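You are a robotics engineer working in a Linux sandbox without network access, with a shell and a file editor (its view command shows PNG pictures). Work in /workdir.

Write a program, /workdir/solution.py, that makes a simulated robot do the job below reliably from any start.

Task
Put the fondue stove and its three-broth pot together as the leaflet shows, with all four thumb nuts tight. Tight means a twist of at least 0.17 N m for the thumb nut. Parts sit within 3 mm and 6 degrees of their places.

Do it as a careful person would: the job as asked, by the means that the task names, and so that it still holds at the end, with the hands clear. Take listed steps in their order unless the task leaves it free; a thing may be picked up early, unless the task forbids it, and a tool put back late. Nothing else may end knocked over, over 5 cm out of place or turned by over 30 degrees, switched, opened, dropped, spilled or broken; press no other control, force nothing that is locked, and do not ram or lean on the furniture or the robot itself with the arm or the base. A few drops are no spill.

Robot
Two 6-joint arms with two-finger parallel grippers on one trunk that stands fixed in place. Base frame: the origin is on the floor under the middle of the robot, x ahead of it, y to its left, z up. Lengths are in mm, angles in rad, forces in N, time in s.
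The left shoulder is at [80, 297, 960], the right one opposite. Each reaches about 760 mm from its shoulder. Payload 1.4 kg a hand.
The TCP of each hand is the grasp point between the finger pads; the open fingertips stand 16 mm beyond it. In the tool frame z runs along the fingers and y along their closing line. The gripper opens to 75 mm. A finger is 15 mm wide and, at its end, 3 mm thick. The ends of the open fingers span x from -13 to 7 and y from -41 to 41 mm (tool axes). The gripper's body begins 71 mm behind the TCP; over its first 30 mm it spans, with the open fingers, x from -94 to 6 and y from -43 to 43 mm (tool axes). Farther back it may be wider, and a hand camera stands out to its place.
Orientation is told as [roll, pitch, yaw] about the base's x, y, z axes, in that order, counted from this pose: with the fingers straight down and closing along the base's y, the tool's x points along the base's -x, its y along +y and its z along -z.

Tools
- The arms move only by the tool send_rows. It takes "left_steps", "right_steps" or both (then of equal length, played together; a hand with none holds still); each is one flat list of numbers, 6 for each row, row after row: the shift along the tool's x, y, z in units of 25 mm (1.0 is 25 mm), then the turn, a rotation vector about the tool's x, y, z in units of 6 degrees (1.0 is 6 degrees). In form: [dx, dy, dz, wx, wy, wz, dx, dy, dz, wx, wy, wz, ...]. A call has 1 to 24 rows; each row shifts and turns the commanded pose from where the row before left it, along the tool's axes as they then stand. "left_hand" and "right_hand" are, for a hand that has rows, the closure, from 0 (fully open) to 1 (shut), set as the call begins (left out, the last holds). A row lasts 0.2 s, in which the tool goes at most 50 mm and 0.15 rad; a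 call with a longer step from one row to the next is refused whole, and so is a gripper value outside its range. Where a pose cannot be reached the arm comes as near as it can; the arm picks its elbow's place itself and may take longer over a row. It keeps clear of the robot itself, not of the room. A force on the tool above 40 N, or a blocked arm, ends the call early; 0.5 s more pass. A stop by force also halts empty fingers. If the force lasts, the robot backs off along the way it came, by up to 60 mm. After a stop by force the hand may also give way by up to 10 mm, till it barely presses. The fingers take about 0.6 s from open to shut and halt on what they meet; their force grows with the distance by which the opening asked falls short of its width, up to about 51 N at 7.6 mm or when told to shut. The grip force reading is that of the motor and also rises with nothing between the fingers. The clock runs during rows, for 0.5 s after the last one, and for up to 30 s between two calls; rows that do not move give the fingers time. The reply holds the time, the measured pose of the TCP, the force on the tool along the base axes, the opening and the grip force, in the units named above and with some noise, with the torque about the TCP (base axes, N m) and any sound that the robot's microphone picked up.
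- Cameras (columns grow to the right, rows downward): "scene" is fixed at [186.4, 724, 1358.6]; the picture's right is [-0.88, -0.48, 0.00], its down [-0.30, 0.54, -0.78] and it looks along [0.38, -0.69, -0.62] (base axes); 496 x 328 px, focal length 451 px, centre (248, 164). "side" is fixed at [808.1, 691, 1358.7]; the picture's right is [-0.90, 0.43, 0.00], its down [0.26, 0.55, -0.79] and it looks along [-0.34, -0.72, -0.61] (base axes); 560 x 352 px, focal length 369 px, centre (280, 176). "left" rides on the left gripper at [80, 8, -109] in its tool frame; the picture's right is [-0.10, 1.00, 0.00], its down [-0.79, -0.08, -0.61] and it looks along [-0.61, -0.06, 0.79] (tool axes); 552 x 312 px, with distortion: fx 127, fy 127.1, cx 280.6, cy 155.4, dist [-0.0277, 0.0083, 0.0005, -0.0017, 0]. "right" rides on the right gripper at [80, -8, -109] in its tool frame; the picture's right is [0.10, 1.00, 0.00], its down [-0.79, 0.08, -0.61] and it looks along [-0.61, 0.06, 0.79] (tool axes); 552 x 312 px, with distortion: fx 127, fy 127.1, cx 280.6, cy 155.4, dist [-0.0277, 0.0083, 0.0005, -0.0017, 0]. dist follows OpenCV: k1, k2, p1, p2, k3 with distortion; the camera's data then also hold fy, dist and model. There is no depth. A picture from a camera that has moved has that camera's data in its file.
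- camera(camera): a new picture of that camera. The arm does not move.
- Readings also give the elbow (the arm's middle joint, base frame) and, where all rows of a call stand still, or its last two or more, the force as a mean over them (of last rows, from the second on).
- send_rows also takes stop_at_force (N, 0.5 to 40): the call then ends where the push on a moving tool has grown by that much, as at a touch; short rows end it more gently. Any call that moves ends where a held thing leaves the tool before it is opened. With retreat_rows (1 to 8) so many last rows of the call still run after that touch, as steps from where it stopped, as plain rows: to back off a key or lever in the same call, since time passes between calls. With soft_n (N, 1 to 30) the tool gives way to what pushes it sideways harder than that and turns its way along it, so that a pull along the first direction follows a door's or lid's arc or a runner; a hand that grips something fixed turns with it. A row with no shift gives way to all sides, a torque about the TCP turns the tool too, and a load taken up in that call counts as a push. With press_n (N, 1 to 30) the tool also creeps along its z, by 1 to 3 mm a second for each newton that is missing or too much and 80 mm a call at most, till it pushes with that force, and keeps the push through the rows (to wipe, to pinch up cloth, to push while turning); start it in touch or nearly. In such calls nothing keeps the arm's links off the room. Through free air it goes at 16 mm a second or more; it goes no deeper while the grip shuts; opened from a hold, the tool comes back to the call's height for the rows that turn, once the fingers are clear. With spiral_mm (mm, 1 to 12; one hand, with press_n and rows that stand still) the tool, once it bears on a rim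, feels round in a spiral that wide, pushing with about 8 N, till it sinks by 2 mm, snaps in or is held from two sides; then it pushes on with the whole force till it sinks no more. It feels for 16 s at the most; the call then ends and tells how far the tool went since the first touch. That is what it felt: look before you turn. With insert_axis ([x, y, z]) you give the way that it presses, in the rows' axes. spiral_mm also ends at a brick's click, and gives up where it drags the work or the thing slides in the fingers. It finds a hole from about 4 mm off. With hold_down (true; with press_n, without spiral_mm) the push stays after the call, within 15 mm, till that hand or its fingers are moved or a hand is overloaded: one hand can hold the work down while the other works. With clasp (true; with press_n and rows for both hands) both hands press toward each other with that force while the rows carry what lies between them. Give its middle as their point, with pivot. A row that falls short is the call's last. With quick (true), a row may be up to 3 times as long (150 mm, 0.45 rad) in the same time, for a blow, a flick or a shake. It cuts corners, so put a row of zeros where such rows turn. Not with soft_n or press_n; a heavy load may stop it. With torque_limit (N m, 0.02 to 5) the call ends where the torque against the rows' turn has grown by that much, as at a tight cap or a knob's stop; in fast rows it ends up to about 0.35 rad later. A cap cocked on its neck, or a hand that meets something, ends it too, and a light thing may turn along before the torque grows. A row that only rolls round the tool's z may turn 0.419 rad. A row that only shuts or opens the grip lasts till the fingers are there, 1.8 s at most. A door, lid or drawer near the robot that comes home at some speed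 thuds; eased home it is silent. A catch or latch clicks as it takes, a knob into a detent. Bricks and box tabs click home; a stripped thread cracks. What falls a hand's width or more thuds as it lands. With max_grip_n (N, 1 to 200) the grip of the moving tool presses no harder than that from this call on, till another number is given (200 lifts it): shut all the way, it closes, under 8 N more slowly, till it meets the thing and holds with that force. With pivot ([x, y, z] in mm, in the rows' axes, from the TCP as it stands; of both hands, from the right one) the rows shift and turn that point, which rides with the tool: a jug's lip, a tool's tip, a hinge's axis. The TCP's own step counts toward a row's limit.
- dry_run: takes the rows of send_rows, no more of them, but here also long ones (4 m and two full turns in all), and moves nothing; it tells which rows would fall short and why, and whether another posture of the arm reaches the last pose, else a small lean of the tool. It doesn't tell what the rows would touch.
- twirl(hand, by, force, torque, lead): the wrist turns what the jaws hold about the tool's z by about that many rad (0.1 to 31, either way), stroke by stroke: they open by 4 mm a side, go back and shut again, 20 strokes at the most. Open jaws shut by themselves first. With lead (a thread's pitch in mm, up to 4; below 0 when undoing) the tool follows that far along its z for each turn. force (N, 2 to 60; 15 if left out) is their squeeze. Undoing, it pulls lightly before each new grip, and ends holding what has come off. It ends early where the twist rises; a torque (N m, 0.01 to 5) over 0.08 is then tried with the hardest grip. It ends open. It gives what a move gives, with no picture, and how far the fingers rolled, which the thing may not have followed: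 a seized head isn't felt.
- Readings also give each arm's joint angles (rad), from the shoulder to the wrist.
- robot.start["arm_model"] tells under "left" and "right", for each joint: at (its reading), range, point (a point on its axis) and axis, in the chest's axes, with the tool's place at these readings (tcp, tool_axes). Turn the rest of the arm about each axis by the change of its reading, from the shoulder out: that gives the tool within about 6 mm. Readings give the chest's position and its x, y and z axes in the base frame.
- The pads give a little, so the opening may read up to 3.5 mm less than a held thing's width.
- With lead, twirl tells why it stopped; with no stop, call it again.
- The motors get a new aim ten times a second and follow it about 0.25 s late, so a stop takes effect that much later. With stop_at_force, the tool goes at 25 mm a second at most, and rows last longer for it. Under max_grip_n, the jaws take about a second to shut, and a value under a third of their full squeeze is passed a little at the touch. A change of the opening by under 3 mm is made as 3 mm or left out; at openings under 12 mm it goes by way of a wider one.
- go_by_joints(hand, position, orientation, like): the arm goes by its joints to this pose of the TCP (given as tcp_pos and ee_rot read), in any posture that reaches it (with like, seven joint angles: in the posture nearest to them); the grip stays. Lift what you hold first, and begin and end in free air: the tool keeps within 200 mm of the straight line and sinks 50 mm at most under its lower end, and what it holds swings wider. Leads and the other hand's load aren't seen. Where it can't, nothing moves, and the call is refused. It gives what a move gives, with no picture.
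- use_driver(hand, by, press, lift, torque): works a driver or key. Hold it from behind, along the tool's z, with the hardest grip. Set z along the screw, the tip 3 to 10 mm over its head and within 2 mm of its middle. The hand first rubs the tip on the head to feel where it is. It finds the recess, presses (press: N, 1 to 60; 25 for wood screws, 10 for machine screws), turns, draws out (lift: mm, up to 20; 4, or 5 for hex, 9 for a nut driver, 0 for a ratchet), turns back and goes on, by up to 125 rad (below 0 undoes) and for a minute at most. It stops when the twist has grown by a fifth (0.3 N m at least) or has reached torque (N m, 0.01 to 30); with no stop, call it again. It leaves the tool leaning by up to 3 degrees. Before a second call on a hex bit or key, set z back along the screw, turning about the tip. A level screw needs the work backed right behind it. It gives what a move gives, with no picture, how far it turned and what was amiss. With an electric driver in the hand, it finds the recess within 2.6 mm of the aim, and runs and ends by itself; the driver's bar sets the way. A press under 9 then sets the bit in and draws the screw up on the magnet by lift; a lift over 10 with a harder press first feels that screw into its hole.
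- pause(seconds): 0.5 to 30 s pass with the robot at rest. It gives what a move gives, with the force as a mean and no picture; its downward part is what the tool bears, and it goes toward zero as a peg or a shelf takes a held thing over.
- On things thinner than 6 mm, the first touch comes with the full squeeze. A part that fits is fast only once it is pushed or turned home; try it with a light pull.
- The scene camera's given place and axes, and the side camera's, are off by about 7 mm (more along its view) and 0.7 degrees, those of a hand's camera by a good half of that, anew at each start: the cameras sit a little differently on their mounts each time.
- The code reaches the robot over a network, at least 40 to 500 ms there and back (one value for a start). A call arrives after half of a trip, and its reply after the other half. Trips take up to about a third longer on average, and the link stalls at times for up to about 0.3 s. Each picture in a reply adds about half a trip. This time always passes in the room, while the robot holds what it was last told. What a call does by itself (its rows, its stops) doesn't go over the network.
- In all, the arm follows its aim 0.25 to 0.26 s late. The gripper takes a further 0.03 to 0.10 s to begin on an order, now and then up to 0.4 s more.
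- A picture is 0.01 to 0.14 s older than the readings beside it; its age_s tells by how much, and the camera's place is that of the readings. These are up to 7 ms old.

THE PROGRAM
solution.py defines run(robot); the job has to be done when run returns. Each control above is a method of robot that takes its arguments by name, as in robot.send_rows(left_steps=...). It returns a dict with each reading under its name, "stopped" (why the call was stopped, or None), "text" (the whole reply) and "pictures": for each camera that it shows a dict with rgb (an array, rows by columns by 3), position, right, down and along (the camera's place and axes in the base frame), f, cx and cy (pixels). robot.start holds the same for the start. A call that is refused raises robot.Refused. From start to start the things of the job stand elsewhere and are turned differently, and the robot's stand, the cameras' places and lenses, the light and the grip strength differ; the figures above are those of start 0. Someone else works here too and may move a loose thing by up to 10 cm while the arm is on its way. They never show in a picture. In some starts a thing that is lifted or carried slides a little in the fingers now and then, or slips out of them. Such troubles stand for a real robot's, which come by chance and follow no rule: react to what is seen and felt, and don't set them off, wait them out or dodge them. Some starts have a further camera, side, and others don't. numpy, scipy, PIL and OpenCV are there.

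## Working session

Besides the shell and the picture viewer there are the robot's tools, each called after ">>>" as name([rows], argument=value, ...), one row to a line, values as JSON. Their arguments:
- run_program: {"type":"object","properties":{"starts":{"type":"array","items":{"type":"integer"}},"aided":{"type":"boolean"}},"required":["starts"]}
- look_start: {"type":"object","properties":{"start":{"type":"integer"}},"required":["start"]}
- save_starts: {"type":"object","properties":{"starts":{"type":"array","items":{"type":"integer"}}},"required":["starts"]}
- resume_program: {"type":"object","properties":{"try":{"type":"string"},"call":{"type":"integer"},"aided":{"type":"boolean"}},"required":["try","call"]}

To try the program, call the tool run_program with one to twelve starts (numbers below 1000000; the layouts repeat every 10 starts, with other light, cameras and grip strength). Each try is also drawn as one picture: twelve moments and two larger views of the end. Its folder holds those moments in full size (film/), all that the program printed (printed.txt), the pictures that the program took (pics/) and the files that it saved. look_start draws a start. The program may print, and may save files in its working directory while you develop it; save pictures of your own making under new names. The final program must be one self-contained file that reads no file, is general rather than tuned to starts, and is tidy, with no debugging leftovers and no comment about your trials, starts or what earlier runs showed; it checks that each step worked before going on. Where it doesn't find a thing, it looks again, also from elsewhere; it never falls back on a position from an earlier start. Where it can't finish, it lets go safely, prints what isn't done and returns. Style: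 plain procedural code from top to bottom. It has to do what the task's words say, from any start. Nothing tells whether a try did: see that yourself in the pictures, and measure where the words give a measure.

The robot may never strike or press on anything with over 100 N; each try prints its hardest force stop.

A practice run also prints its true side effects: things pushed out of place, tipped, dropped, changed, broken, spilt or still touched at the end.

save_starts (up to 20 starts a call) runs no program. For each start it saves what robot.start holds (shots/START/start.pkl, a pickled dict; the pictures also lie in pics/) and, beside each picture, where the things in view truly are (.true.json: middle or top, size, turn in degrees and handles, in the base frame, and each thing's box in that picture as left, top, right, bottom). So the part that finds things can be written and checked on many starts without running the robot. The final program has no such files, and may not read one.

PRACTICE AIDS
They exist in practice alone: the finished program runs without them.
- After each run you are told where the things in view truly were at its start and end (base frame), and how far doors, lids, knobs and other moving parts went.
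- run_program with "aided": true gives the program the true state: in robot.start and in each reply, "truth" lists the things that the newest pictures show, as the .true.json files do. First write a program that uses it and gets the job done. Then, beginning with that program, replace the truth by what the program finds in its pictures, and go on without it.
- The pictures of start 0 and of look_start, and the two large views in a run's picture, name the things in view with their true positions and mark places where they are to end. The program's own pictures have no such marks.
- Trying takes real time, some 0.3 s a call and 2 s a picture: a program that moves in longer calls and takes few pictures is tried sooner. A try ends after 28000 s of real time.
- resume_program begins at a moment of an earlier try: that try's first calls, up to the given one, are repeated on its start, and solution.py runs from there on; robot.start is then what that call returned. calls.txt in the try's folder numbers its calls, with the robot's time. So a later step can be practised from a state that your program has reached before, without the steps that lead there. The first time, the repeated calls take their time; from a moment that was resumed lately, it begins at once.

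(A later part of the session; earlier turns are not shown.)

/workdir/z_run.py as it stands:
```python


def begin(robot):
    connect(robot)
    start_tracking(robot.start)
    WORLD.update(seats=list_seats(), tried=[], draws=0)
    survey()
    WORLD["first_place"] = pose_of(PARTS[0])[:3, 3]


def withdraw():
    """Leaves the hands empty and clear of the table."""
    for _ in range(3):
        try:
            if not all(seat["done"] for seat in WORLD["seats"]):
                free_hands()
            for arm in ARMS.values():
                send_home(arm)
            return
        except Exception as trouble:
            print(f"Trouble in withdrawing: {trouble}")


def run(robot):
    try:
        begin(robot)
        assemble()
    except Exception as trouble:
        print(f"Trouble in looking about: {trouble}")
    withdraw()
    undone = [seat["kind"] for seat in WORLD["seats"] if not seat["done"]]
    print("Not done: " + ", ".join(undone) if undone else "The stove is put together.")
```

View /workdir/v/m1.png

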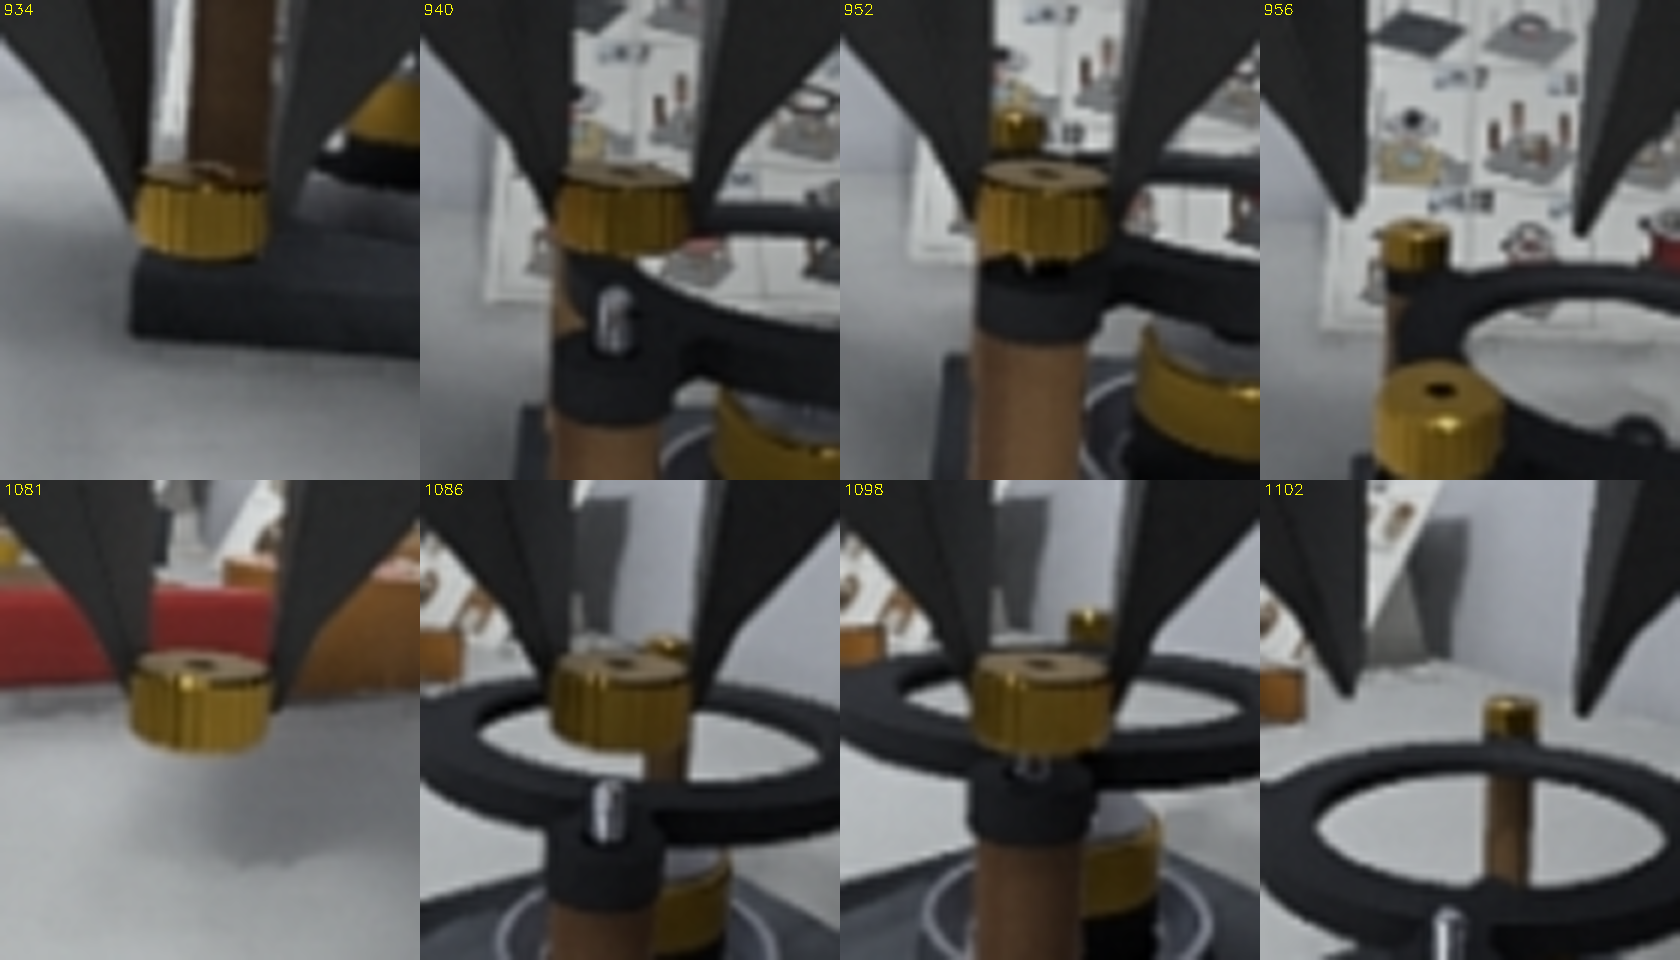

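View /workdir/v/m2.png

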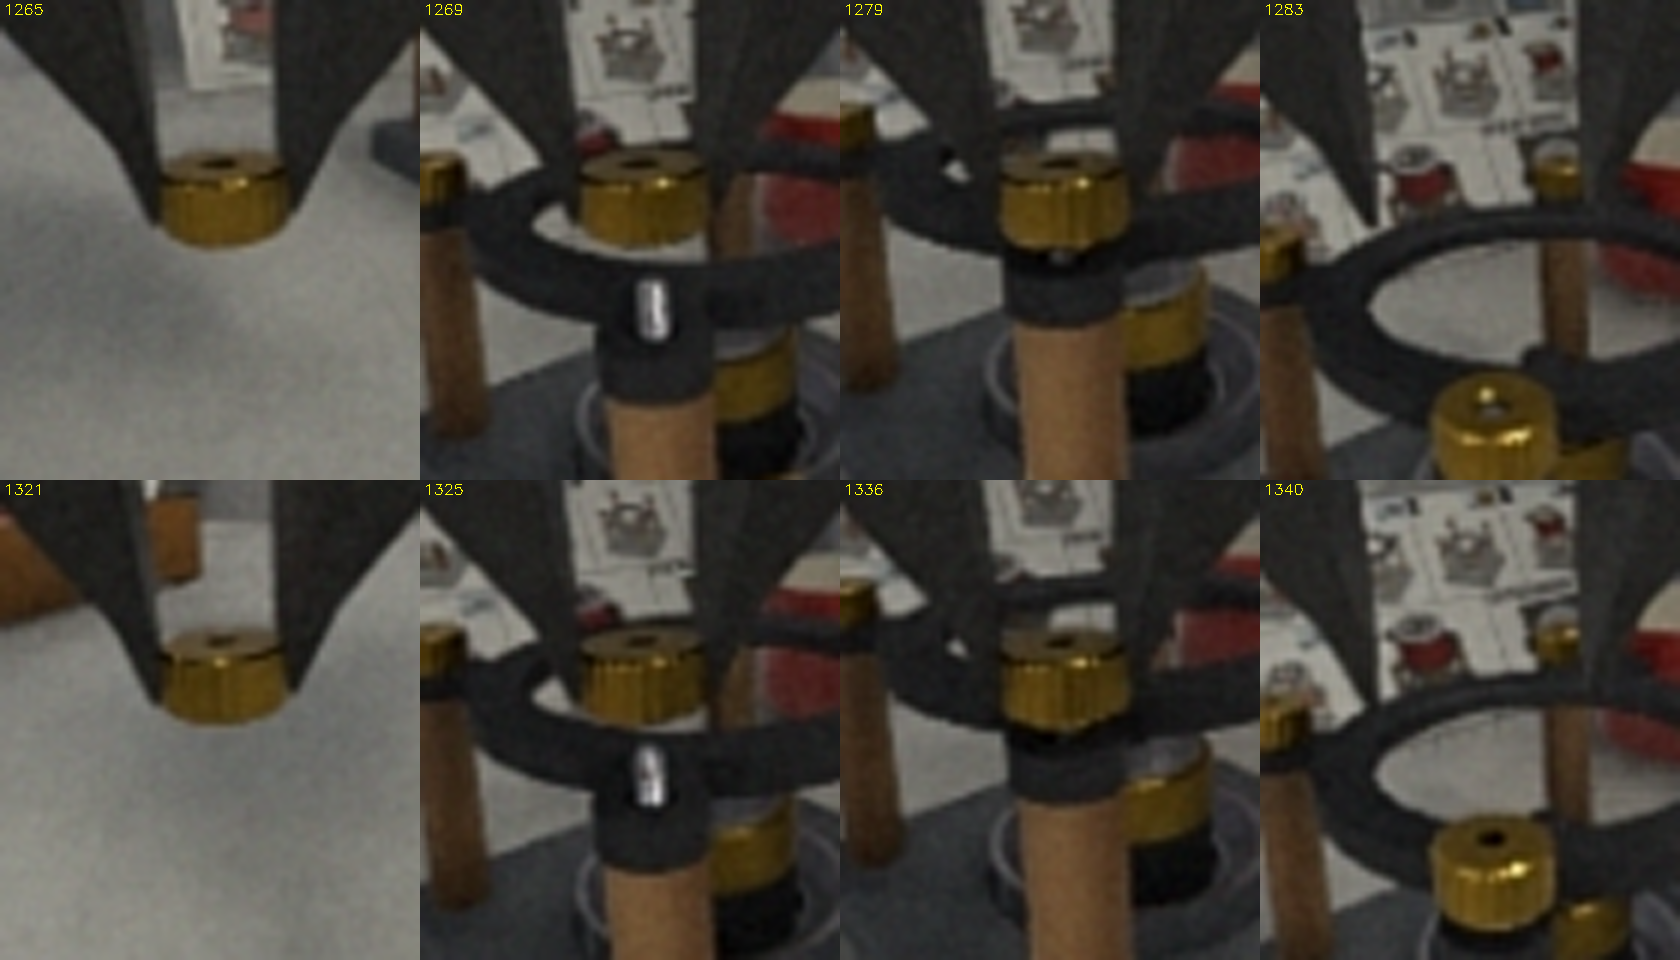

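View /workdir/v/m.png

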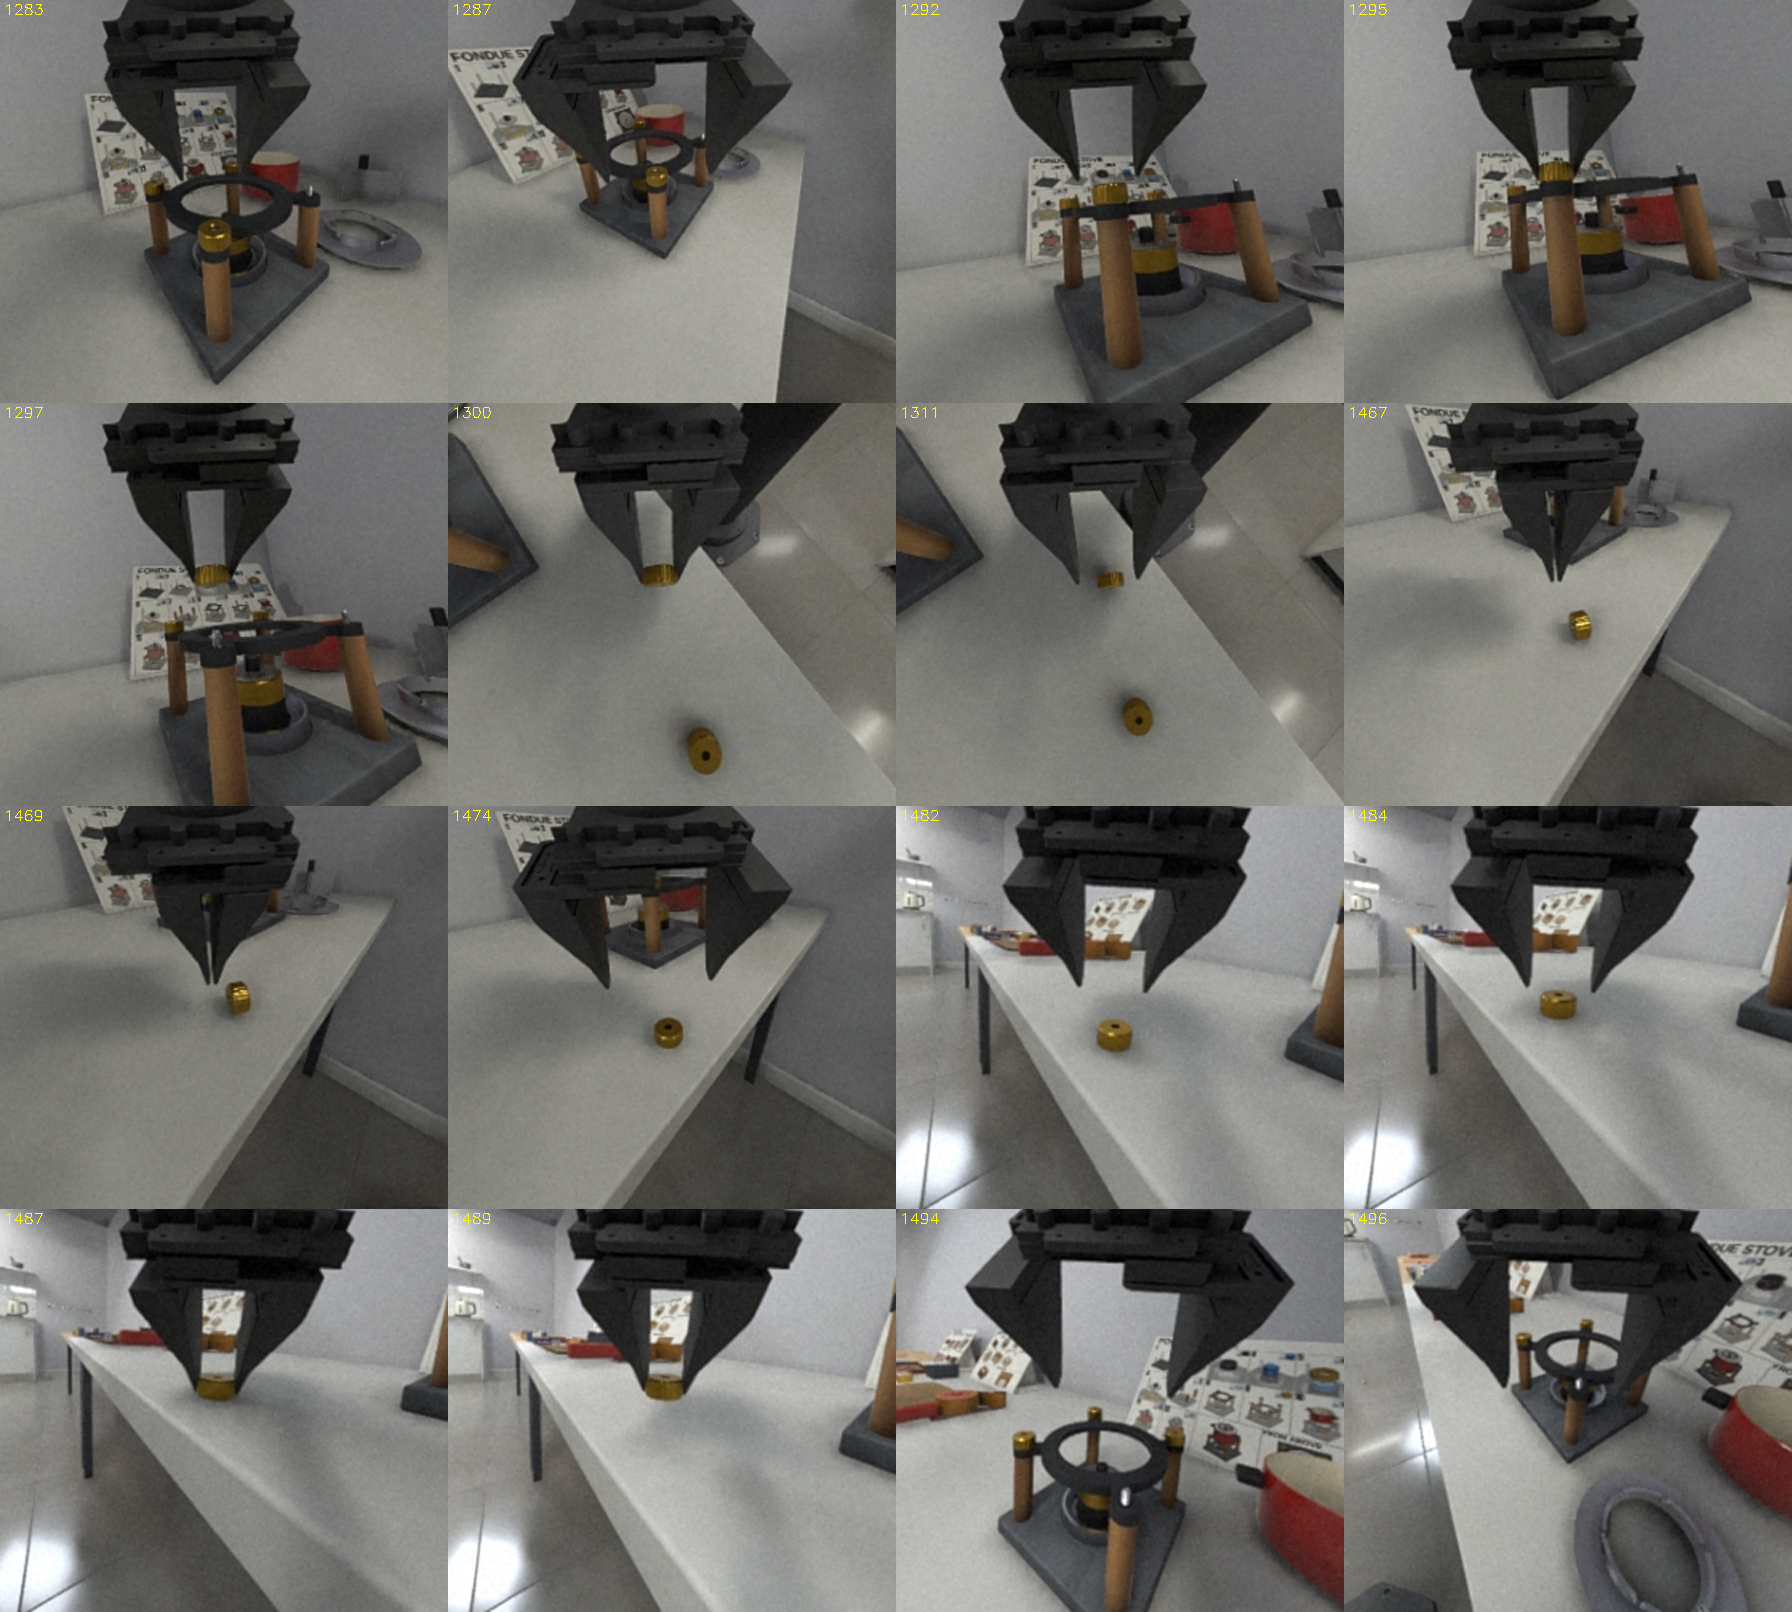

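```bash
cd /workdir; ls src; wc -l src/*.py z_run.py final.py; cmp final.py solution.py && echo same; ls runs 2>/dev/null | tail; ls -d */ | tail -40
```

```text
a_math.py
b0_solids.py
b1_shapes.py
b2_kinds.py
c_see.py
d_arm.py
e_track.py
f_find.py
g_plan.py
h_survey.py
i_work.py
   105 src/a_math.py
    46 src/b0_solids.py
    46 src/b1_shapes.py
    57 src/b2_kinds.py
   209 src/c_see.py
   236 src/d_arm.py
   206 src/e_track.py
   227 src/f_find.py
   549 src/g_plan.py
   184 src/h_survey.py
   557 src/i_work.py
    32 z_run.py
  2428 final.py
  4882 total
same
031_start130
031_start131
031_start132
031_start133
031_start134
031_start135
031_start136
031_start137
031_start138
031_start139
pics/
runs/
shots/
src/
src_v1/
src_v10/
src_v11/
src_v2/
src_v3/
src_v4/
src_v5/
src_v6/
src_v7/
src_v8/
src_v9/
start0/
v/
```

```bash
cd /workdir; cat src/i_work.py
```

```text
# ---------------------------------------------------------------- handling parts


def state(part):
    return f"{part['kind']} {part['support']:.2f}/{part['shown']:.0f}"


def approach(part, arm, grip, opening):
    """Brings the open fingers round a part, guided by the hand's camera."""
    facts, name = GRIPS[part["kind"]], arm["name"]
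    WORLD["tried"].append(pose_of(part) @ grip)
    travel(arm, shifted(pose_of(part) @ grip, UP * 45), opening)
    for height in (min(facts["top"] - facts["low"] + 4, 30), 0):
        before = pose_of(part)
        unsettle(part, doubts(4, 0, 0, 4) if height else doubts(1, 0, 0, 1))
        view = look(name, WIDE)
        regain(part, view, doubts(5, 0, 0, 5))
        note(" hover", state(part), gap(pose_of(part), before)[[0, 1, 5]] * [1, 1, 1 / DEG])
        check(part["kind"] != "nut" or not turns_out_otherwise(part, view), "a nut doesn't rest the way it seemed to")
        if absent(part):
            rise(arm, 30)
            look_for(part, arm, view)
            check(False, f"the {part['kind']} was not where it had been")
        if part["kind"] == "tin" and lying(part):
            check(not shows_other_end(part, view), "the tin lies the other way round")
        check(norm(gap(pose_of(part), before) * LEVER) < 40, f"the {part['kind']} has moved")
        goal = shifted(pose_of(part) @ grip, UP * height)
        check(solve(arm, goal, arm["angles"])[1] < 1, f"the {part['kind']} is out of reach")
        glide({name: [goal]}, pace=10)
        settle(arm, goal, 2 if height else 1.5, 3)
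        check(norm(gap(tool(arm), goal)[:3]) < 6, f"the fingers don't get round the {part['kind']}")
    note(" at", err(inv(grip) @ inv(pose_of(part)) @ tool(arm)))


def grasp(part, arm, grip, opening):
    width = GRIPS[part["kind"]]["width"]
    approach(part, arm, grip, opening)
    set_jaws(arm, 0)
    arm["held"] = arm["width"]
    note(" width", arm["width"], WORLD["reply"][arm["name"] + "_grasp_force"])
    check(max(width - 5, 0.4) < arm["width"] < width + 4, f"the grip on the {part['kind']} is not right")


def look_at_load(arm, slide, droop=0.2):
    """Looks how the held part sits; it may have slid down between the pads, swung in them or drooped to one side.

    Only a part that reaches far out of the pads swings much, and only one that is held by its wall droops much."""
    part, pose = arm["load"], tool(arm)
    pivot, fair = upright(*pose[:3, 3], bearing(pose[:3, 1]) - 90 * DEG), max(0.35, 0.72 * part["support"])
    swing = 1.3 * DEG * min(1, (norm(part["offset"][:3, 3]) / 55) ** 2)
    doubt = np.array([0.3, 0.1, 1, droop * DEG, swing, 0.3 * DEG])
    unsettle(part, slide * doubt, pivot)
    view = look(arm["name"], WIDE if slide > 1 else (4, 3, 2, 2))
    regain(part, view, doubts(3, 4, 6, 4) if "wall" in GRIPS[part["kind"]] else 4.5 * doubt, pivot, fair)
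    return view


def check_hold(part):
    check(part["support"] > 0.22 or part["shown"] < 12, f"the {part['kind']} has slid far in the fingers")


def sunk(part):
    """How far a part on the stove has to rise to be free of its seat."""
    seat = SEATS[part["kind"]]
    near = norm(middle_of(part)[:2] - middle_of(PARTS[0])[:2]) < 110
    return near * max(0, TABLE + seat["height"] + seat["entry"] - pose_of(part)[2, 3])


def pick(plan):
    """Takes hold of a part as planned and lifts it."""
    part, arm, grip, slant = plan["part"], plan["arm"], plan["grip"], plan.get("slant", 0)
    if "end" in plan:
        reset(part, pose_of(part) @ plan["end"], doubts(4, 0.1, 0.1, 4))
    opening = GRIPS[part["kind"]]["opening"] + 40 * abs(slant)
    grasp(part, arm, inv(pose_of(part)) @ swung(part, grip, slant) @ grip, opening)
    pose = swung(part, grip, slant)
    aside = (inv(tool(arm)) @ pose @ grip)[1, 3]
    part["offset"] = inv(pose_of(part["carrier"])) @ shifted(pose, -aside * tool(arm)[:3, 1])
    unsettle(part, doubts(1 + 5 * abs(slant), 0.2, 0.5, 1 + 3 * lying(part)))
    tips = "wall" in GRIPS[part["kind"]] or on_stove(part)
    view = look(arm["name"], WIDE if lying(part) else (5, 4, 3, 2, 2))
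    regain(part, view, doubts(2, tips, 4 * tips, 6), frame(tool(arm)[:3, 3]))
    if not on_stove(part):
        part["came_from"] = pose_of(part)
    hand_over(part, arm)
    arm["load"], part["seat"] = part, None
    note(" shut", state(part), err(part["offset"] @ grip))
    arm["sag_variance"] += (0.3 * DEG) ** 2
    rise(arm, 35 + sunk(part))
    look_at_load(arm, 1.5, 1.5 if "wall" in GRIPS[part["kind"]] else 0.3)
    note(" lifted", state(part), err(part["offset"] @ grip), arm["width"], WORLD["reply"][arm["name"] + "_ft_force"])
    check_hold(part)


def held_at(part, pose, height=0.0):
    """The TCP's pose with the held part so far above a pose."""
    return shifted(pose, UP * height) @ inv(part["offset"])


def sink(arm, place, depth, slack):
    """Lowers the held part's foot onto a place in small steps, and on till it is stopped or has gone so deep.

    Below the place it is steered only where it is off by more than the slack."""
    foot, owed = pose_of(arm["load"])[:3, 3], 0
    for _ in range(24):
        aside, height = (place - foot)[:2], foot[2] - place[2]
        if owed > 3.2 + np.clip(height - 2, 0, 2.3) or height < -depth:
            break
        if height > 0:
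            due = creep(arm, foot, np.r_[0.7 * aside, -np.clip(height + 1.8 - 4 * max(0, norm(aside) - 0.5), 0, 1.8)])
        else:
            due = creep(arm, foot, np.r_[0.7 * unit(aside) * np.clip(norm(aside) - slack, 0, 1.5), -1.8])
        above, foot = foot, pose_of(arm["load"])[:3, 3]
        owed = 0.75 * owed + (foot - above - due)[2]


def ease(arm):
    """Takes the push off the fingers."""
    glide({arm["name"]: [shifted(tool(arm), UP * 0.3)]}, free=False)


def let_go(arm, opening):
    """Opens the fingers and lifts them away."""
    if arm["load"]:
        hand_over(arm["load"], None)
    arm["load"] = None
    set_jaws(arm, opening)
    arm["sag_variance"] += (0.3 * DEG) ** 2
    rise(arm, 42)


def set_down(arm, spot):
    """Stands or lays the held part at a spot on the table."""
    part = arm["load"]
    travel(arm, held_at(part, spot, 30))
    look_at_load(arm, 1.5)
    glide({arm["name"]: [held_at(part, spot, 5)]}, pace=10)
    settle(arm, held_at(part, spot, 5), 2.5, 2)
    sink(arm, spot[:3, 3] + 8 * UP, 9, 2 if part["kind"] == "nut" else 5)
    ease(arm)
    let_go(arm, GRIPS[part["kind"]]["opening"])
    reset(part, shifted(spot, (pose_of(part) - spot)[:3, 3] * [1, 1, 0]), doubts(3, 0.1, 0.1, 3))
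    view = look(arm["name"], WIDE)
    regain(part, view, doubts(5, 0, 0, 5))
    note(" parked", state(part), err(inv(spot) @ pose_of(part)))
    if absent(part):
        look_for(part, arm, view)


def shove(plan):
    """Pulls a part nearer, or pushes a nut over, with the shut fingertips."""
    part, arm = plan["part"], plan["arm"]
    approach(part, arm, plan["grip"], 3)
    glide({arm["name"]: [shifted(tool(arm), shift) for shift in plan["path"]]}, pace=5, free=False)
    glide({arm["name"]: [shifted(tool(arm), 40 * UP - 0.1 * plan["path"][-1])]}, pace=10, free=False)
    set_jaws(arm, 75)
    look_for(part, arm, look(arm["name"], WIDE))


def stretch_at(places):
    """How far the arms have to reach for the farthest rod, with the base at each of the places."""
    reaches = [norm(places[..., None, :2] + CORNERS - arm["points"][0, :2]) for arm in ARMS.values()]
    return 0.8 * np.min(reaches, 0).max(-1) + 0.2 * np.mean(reaches, (0, -1))


def draw_base():
    """Pulls the base a little nearer by its front rods, if its back rods are hard to reach and the way is free."""
    base, loaded = PARTS[0], list(filter(on_stove, PARTS))
    place, edge = pose_of(base)[:3, 3], apply(pose_of(base), SKINS["base"][SKINS["base"][:, 2] == 0])
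    if stretch_at(place) < 635 or WORLD["draws"] > 2:
        return
    shifts = lattice((-42, -30), (0, 30), 3)
    shifts = shifts[norm(shifts) < 43] + (WORLD["first_place"] - place) * [1, 1, 0]
    swept = edge + np.multiply.outer([0.3, 0.65, 1], shifts)[:, :, None]
    room = room_round(swept.reshape(-1, 3), *loaded).reshape(swept.shape[:3]).min((0, 2))
    gains = (stretch_at(place) - stretch_at(place + shifts)) * (room > 7)
    goal, grips = upright(*place + shifts[gains.argmax()]), {}
    for name, side in SIDES.items() if gains.max() > 15 else ():
        holds = shifted(HOLDS["base"], (-67, 67 * side, 0))
        cost = pick_costs(base, holds)[name] + pose_costs(ARMS[name], goal @ holds, 30, known_parts(*loaded), base, 45)
        cost[side * np.sin(COURSES) > -0.3] = np.inf
        if np.isfinite(cost.min()):
            grips[name] = best_of(holds, cost)
    if len(grips) < 2:
        return
    note("draw base", f"{stretch_at(place):.0f}", err(pose_of(base)), shifts[gains.argmax()])
    WORLD["draws"] += 1
    for name, grip in grips.items():
        grasp(base, ARMS[name], grip, GRIPS["base"]["opening"])
    start = pose_of(base)
    before = {name: tool(arm) for name, arm in ARMS.items()}
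    glide({name: [goal @ inv(start) @ pose] for name, pose in before.items()}, pace=4, free=False)
    moved = np.mean([gap(tool(arm), before[name])[:3] for name, arm in ARMS.items()], 0)
    base["offset"] = shifted(start, moved * [1, 1, 0])
    unsettle(base, doubts(4, 0, 0, 2))
    for arm in ARMS.values():
        ease(arm)
        let_go(arm, GRIPS["base"]["opening"])
        regain(base, look(arm["name"], WIDE), doubts(5, 0, 0, 3))
        rise(arm, 45)
    note(" drawn", state(base), moved, err(pose_of(base)))


# ---------------------------------------------------------------- putting the stove together

# Where a part is tried in turn, in mm along and across the camera's line of sight.
AIMS = [(0, 0), (2, 0), (-2, 0), (0, 1.5), (0, -1.5), (4, 0), (-4, 0)]


def look_at_stove(arm, doubt):
    """Looks where the base has slid to, and how the held part sits."""
    base, before = PARTS[0], pose_of(PARTS[0])
    unsettle(base, doubts(doubt, 0, 0, doubt / 2.5))
    view = look_at_load(arm, min(doubt / 2, 1.5)) if arm["load"] else look(arm["name"], WIDE)
    regain(base, view, doubts(5, 0, 0, 3))
    if base["shown"] > 30 and absent(base):
        find_near(base, [view])
        check(base["found"] and norm(gap(pose_of(base), before) * LEVER) < 30, "the base has moved")
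    return view


def is_in(part, seat, slack):
    """Whether the foot of a part is all round inside the mouth of its seat, and within so many mm of its axis."""
    off, entry = gap(pose_of(part), place_of(seat)), seat["entry"]
    depth = entry - seat["bevel"] - off[2] - min(entry / 12, 1) * seat["rim"] * norm(off[3:5])
    return norm(off[:2]) < slack and depth > min(3.5, 0.55 * (entry - seat["drop"]))


def astray(part, seat):
    """Whether a part lies too far off or too much aslant for a small spiral to find its seat."""
    off = gap(pose_of(part), place_of(seat))
    return norm(off[:2]) > 5.5 or norm(off[3:5]) > 6 * DEG


def take_as_in(part, seat, doubt):
    """Takes in that the foot of a part lies on the axis of its seat."""
    believe(part, place_of(seat), doubts(doubt, 1e3, 1e3, 1e3), named(seat["on"])[0])


def where(part, seat):
    return state(part), gap(pose_of(part), shifted(place_of(seat), UP * seat["entry"])) / [1, 1, 1, DEG, DEG, DEG]


def feed_in(arm, seat, aim):
    """Lowers the held part into its seat's mouth, feeling round if it meets the rim. Tells whether it went in."""
    part, entry = arm["load"], seat["entry"]
    settle(arm, held_at(part, place_of(seat), entry + 10), 1.3, 3)
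    look_at_stove(arm, 1)
    settle(arm, held_at(part, place_of(seat), entry + 9), 1.6, 2)
    sight = bearing(pose_of(part)[:3, 3] - pose_of(CAMERAS[arm["name"]])[:3, 3])
    mouth = place_of(seat)[:3, 3] + rot(UP * sight) @ np.r_[np.multiply(aim, 1 + seat["bevel"] / 3), entry + 1]
    note("  above", *where(part, seat))
    sink(arm, mouth, 1 + min(entry - seat["drop"], 8) + 1.5 * seat["bevel"], seat["play"] + seat["bevel"])
    note("  sunk", *where(part, seat))
    look_at_stove(arm, 1 + seat["bevel"] / 2)
    note(" probe", *where(part, seat))
    if is_in(part, seat, 5.5) or astray(part, seat) or seat["bevel"]:
        return is_in(part, seat, 5.5)
    feel_round(arm)
    note("  felt", *where(part, seat))
    unsettle(PARTS[0], doubts(4, 0, 0, 2))
    if is_in(part, seat, 13):
        take_as_in(part, seat, seat["play"] + 0.5)
    look_at_stove(arm, 2.5)
    note(" spiral", *where(part, seat), state(PARTS[0]), err(pose_of(PARTS[0]))[[0, 1, 5]])
    return is_in(part, seat, 9)


def lower(arm, seat):
    """Lets the held part down in its seat to just above its place, or till it binds. Tells whether it stayed in."""
    part, rest = arm["load"], seat["drop"]
    for stride in (15 if seat["bevel"] else 35, 45, 45, 45):
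        height = gap(pose_of(part), place_of(seat))[2]
        if height < rest + 2:
            break
        take_as_in(part, seat, seat["play"] + 0.5)
        goal = held_at(part, place_of(seat), max(rest, height - stride))
        glide({arm["name"]: [goal]}, pace=7, free=False)
        if gap(tool(arm), goal)[2] > 18 and not seat["bevel"]:
            break
        if height > 15:
            look_at_stove(arm, 1.5)
        note("  lower", *where(part, seat), WORLD["reply"][arm["name"] + "_ft_force"])
        if seat["bevel"] and (absent(part) or astray(part, seat)):
            return False
    return True


def centre(arm, seat, held):
    """Draws a part that the fingers hold in its seat onto the stove's axis; held is its pose in the tool's frame."""
    goal, foot = apply(pose_of(PARTS[0]), seat["offset"][:3, 3]), (tool(arm) @ held)[:3, 3]
    goal[2] = np.clip(goal[2] + seat["drop"], foot[2] - 1.5, foot[2] + 0.3)
    inward = (goal - foot)[:2] @ (foot - arm["points"][0])[:2] < 0
    track = [foot - goal]
    for _ in range(6):
        if norm((goal - foot)[:2]) < 0.5 or foot[2] - goal[2] > 0.4 * seat["entry"]:
            break
        creep(arm, foot, np.clip(0.8 * (goal - foot), -2, 2), inward)
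        foot = (tool(arm) @ held)[:3, 3]
        track.append(foot - goal)
    note("  centred", seat["kind"], inward, *track)


def insert(arm, seat):
    """Gets the held part into its seat; where it catches, it is tried again close by. Tells whether it is well in."""
    part = arm["load"]
    for aim in AIMS:
        if feed_in(arm, seat, aim) and lower(arm, seat):
            return gap(pose_of(part), place_of(seat))[2] < max(seat["drop"] + 5, seat["entry"] - 10)
        glide({arm["name"]: [shifted(tool(arm), UP * (10 + sunk(part)))]}, pace=5, free=False)
        look_at_stove(arm, 3)
    check(False, f"the {part['kind']} doesn't go into its seat")


def sits(part, seat):
    """Whether a part showed in its seat in the last picture."""
    off = gap(pose_of(part), place_of(seat))
    turn = abs(off[5]) if KINDS[part["kind"]]["period"] else 0
    return (part["shown"] > 4 and part["support"] > 0.35 and norm(off[:2]) < 5 and turn < 4 * DEG
            and abs(off[2]) < 2.8 and norm(off[3:5]) < min(5 * DEG, 2.4 / seat["rim"]))


def confirm(arm, part, seat, down):
    """Makes sure, if need be from three sides, that a part which was let go sits in its seat."""
    for side in (0, 1, -1):
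        unsettle(part, doubts(1, 1.5, 1.5, 2))
        if side:
            go_aside(arm, middle_of(part), side)
        view = look_at_stove(arm, 1.5 + abs(side))
        regain(part, view, doubts(4, 4 if down else 10, 4, 4))
        note(" left", state(part), gap(pose_of(part), place_of(seat)) / [1, 1, 1, DEG, DEG, DEG], state(PARTS[0]), err(pose_of(PARTS[0]))[[0, 1, 5]])
        if sits(part, seat):
            believe(part, place_of(seat), doubts(seat["play"], 0.3, 0.2, 1e3), named(seat["on"])[0])
            part["seat"] = seat
            return
    part["seat"] = None
    if not shows(part, view):
        look_for(part, arm, view)
    check(False, f"the {part['kind']} doesn't sit in its place")


def put(arm, seat):
    """Carries the held part to its seat, lets it down and makes sure that it sits there."""
    part, base = arm["load"], PARTS[0]
    travel(arm, held_at(part, place_of(seat), seat["entry"] + 18))
    look_at_stove(arm, 3)
    note(" over", state(part), state(base), err(inv(place_of(seat)) @ pose_of(part)))
    check_hold(part)
    down = insert(arm, seat)
    if down and KINDS[part["kind"]]["count"] == 1:
        unsettle(part, doubts(seat.get("blur", 0.8), 0, 0, 0))
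        take_as_in(part, seat, 0.8 * seat["play"])
        ease(arm)
        centre(arm, seat, part["offset"])
    else:
        ease(arm)
    let_go(arm, GRIPS[part["kind"]]["opening"])
    hand_over(part, base)
    part["turned"] = 0
    if down:
        unsettle(part, doubts(3, 9, 3, 0))
        believe(part, place_of(seat), doubts(1, 0.1, 0.1, 1e3), base)
    confirm(arm, part, seat, down)


def gauge(parts):
    """Looks at parts on the stove from four sides. Tells how far the farthest lies off its axis."""
    for part in parts:
        unsettle(part, doubts(2, 0, 0, 0))
    for arm in sorted(ARMS.values(), key=lambda arm: norm(tool(arm)[:3, 3] - middle_of(parts[0]))):
        for side in (1, -1):
            go_aside(arm, middle_of(parts[0]), side)
            view = look_at_stove(arm, 1)
            if parts[0]["kind"] == "pot":
                follow_handles(parts[0], view)
            note("  gauge", *[f"{state(part)} {part['offset'][:2, 3]}" for part in parts])
    return max(norm(part["offset"][:2, 3]) for part in parts)


def true_up(seat):
    """The play in the seats of a stack adds up: shifts it by one of its parts till it is near the stove's axis."""
    parts = named(*seat["stack"])
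    part, kind = parts[0], seat["stack"][0]
    while gauge(parts) > seat["limit"] and seat["shifts"] < 3:
        seat["shifts"] += 1
        name, cost = min(pick_costs(part, HOLDS[kind]).items(), key=lambda pair: pair[1].min())
        if not np.isfinite(cost.min()):
            break
        arm, grip, offset = ARMS[name], best_of(HOLDS[kind], cost), part["offset"]
        note("true up", kind, name, f"{cost.min():.1f}")
        grasp(part, arm, grip, GRIPS[kind]["opening"])
        held = inv(tool(arm)) @ pose_of(PARTS[0]) @ offset
        held[1, 3] -= (held @ grip)[1, 3]
        centre(arm, next(other for other in WORLD["seats"] if other["kind"] == kind), held)
        shift = (inv(pose_of(PARTS[0])) @ tool(arm) @ held - offset)[:3, 3] * [1, 1, 0]
        part["offset"] = offset
        for other in parts:
            other["offset"] = shifted(other["offset"], shift)
        let_go(arm, GRIPS[kind]["opening"])
        confirm(arm, filled_by(seat), seat, True)
    twist = gap(pose_of(part), place_of(seat))[5] if KINDS[kind]["period"] else 0
    if abs(twist) > 4.3 * DEG:
        part["seat"] = None
        check(False, f"the {kind} is turned too far")
    for other in WORLD["seats"]:
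        other["offset"] = other["offset"] @ upright(0, 0, 0, twist / 2 * (other["on"] == kind))


def look_at_nut(arm, nut):
    """Looks how far down its rod a nut is, and seeks it if it isn't there."""
    unsettle(nut, doubts(0, 0.5, 0, 0))
    view = look_at_stove(arm, 2)
    note("  seen", f"{nut['turned']:.1f}", state(nut), err(nut["offset"])[:3], state(PARTS[0]), err(pose_of(PARTS[0]))[[0, 1, 5]])
    if absent(nut) and nut["turned"] < 2:
        rise(arm, 40)
        regain(nut, look_at_stove(arm, 3), doubts(1, 2, 1, 0))
        if absent(nut):
            nut["seat"] = None
            look_for(nut, arm, view)
        check(False, "a nut doesn't show on its rod")


def arc(nut, grip, start, end, step):
    """The TCP's poses as it goes clockwise round a nut, from the angle start to end, sinking a little."""
    angles = np.linspace(start, end, int(abs(end - start) / step) + 2)[1:]
    return [turning_pose(nut) @ upright(0, 0, 0.5 - 0.5 * angle, -angle) @ grip for angle in angles]


def tighten(nut):
    """Runs a nut down its thread, stroke by stroke, till its twist stops slow strokes again and again."""
    plan = best_strokes(nut)
    check(np.isfinite(plan["cost"]), "no hand can turn a nut")
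    arm, grip, name = plan["arm"], plan["grip"], plan["arm"]["name"]
    note("tighten", name, f"span {plan['span'] / DEG:.0f} tilt {180 - lean_of(grip) / DEG:.0f} cost {plan['cost']:.1f}")
    WORLD["tried"].append(turning_pose(nut) @ grip)
    travel(arm, shifted(turning_pose(nut) @ grip, UP * 33), 38)
    unseen, angle, stops = np.inf, 0, 0
    while stops < (3 if nut["turned"] > 5.5 else 6):
        if nut["turned"] > 10:
            nut["seat"] = None
            check(False, "a nut doesn't get tight")
        if unseen > 100 * DEG or stops:
            look_at_nut(arm, nut)
            unseen = 0
        way_back = arc(nut, grip, angle, 0, 7.5 * DEG)
        glide({name: way_back}, pace=40 if angle else 10)
        settle(arm, way_back[-1], 2, 3)
        check(norm(gap(tool(arm), way_back[-1])[:3]) < 5, "the fingers don't get round a nut")
        set_jaws(arm, 20 if nut["turned"] < 5.5 else 0)
        check(21 < arm["width"] < 29, "the fingers miss a nut")
        before, step = tool(arm), 1.5 if stops else 4 if nut["turned"] > 5.5 else 7
        twist = TWIST if nut["turned"] < 7.5 else SLIPPING_TWIST
        stopped = glide({name: arc(nut, grip, 0, plan["span"], step * DEG)}, pace=40, free=False, torque_limit=twist)
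        angle = -gap(tool(arm), before)[5]
        note("  stroke", f"{angle / DEG:.0f}", arm["width"], WORLD["reply"][name + "_grasp_force"], WORLD["reply"][name + "_moment"][2], WORLD["reply"][name + "_ft_force"])
        stops = (stops + 1 if angle < 25 * DEG else 1) if stopped else 0
        unseen += angle
        nut["turned"] += angle / (2 * np.pi)
        nut["offset"][2, 3] = max(nut["offset"][2, 3] - angle / (2 * np.pi), NUT_DOWN)
        set_jaws(arm, 38)
    rise(arm, 40)
    look_at_nut(arm, nut)
    note(" tight", f"{nut['turned']:.2f}", state(nut), err(nut["offset"])[:3])
    check(nut["offset"][2, 3] < NUT_DOWN + 2.5, "a nut is stuck on its thread")


def at_hand(seat):
    """The parts that could still go into a seat."""
    return [part for part in named(seat["kind"]) if part["found"] and not part["seat"]]


def advance(seat):
    """Does the next thing toward filling a seat: fits a part, or first makes that possible."""
    parts = at_hand(seat)
    parts = [part for part in parts if on_stove(part)] or [part for part in parts if not lying(part)] or parts
    check(parts, f"no {seat['kind']} is to be seen")
    plan = best_move(parts, seat)
    if plan["cost"] > 14:
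        plan = cheapest([plan, best_clearing(parts, seat, 29 if np.isfinite(plan["cost"]) else 75)])
    check(np.isfinite(plan["cost"]), f"no grip takes the {seat['kind']} to its place")
    note(plan["move"], plan["part"]["kind"], plan["goal"][:3, 3] if "goal" in plan else plan["path"][-1], plan["arm"]["name"], f"cost {plan['cost']:.1f} tilt {180 - lean_of(plan['grip']) / DEG:.0f}", f"slant {plan['slant'] / DEG:.0f}" if "slant" in plan else "")
    if plan["move"] == "shove":
        shove(plan)
    elif plan["move"] == "park":
        pick(plan)
        set_down(plan["arm"], plan["goal"])
    else:
        base = pose_of(PARTS[0])
        seat["offset"] = inv(base) @ frame(apply(base, seat["offset"][:3, 3]), plan["goal"][:3, :3])
        pick(plan)
        put(plan["arm"], seat)


def free_hands():
    """Puts down what is still held, looks for what has slipped out, and takes the fingers away from the parts."""
    for arm in ARMS.values():
        part = arm["load"]
        if holding(arm):
            rise(arm, 45 + sunk(part))
            set_down(arm, best_parking(arm))
        elif part:
            hand_over(part, None)
            arm["load"], part["found"] = None, False
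            rise(arm, 40)
            set_jaws(arm, 75)
            look_for(part, arm, look(arm["name"], WIDE))
        elif arm["opening"] < 75 and tool(arm)[2, 3] < TABLE + 240:
            ease(arm)
            let_go(arm, max(arm["opening"], min(arm["width"] + 16, 75)))


def filled_by(seat):
    return next((part for part in PARTS if part["seat"] is seat and part["found"]), None)


def fill(seat):
    """Gets a seat filled, and a nut tight, in spite of mishaps. Tells whether that worked."""
    calm, vain_searches = True, 0
    for _ in range(14):
        try:
            if not calm:
                free_hands()
            review()
            search()
            calm, vain_searches = True, vain_searches + bool(missing(seat["kind"]))
            if vain_searches > 4 and not at_hand(seat) and not filled_by(seat):
                break
            if not any(leg["seat"] for leg in named("leg")):
                draw_base()
            if not filled_by(seat):
                advance(seat)
            if filled_by(seat):
                if seat["kind"] == "nut":
                    tighten(filled_by(seat))
                if "stack" in seat:
                    true_up(seat)
                WORLD["tried"].clear()
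                return True
        except Exception as trouble:
            print(f"Trouble with the {seat['kind']}: {trouble}")
            note("TROUBLE", trouble, "" if isinstance(trouble, RuntimeError) else _tb.format_exc()[-600:])
            calm = False
    return False


def list_seats():
    return [{"bevel": 0, "drop": 0.08 * facts["entry"], **facts, "kind": kind, "done": False, "shifts": 0,
             "offset": upright(*spot, facts["height"], facts.get("yaw", 0))}
            for kind, facts in SEATS.items() for spot in (CORNERS if KINDS[kind]["count"] > 1 else [(0, 0)])]


def assemble():
    for seat in WORLD["seats"]:
        seat["done"] = seat["done"] or fill(seat)
        if not seat["done"]:
            break
```

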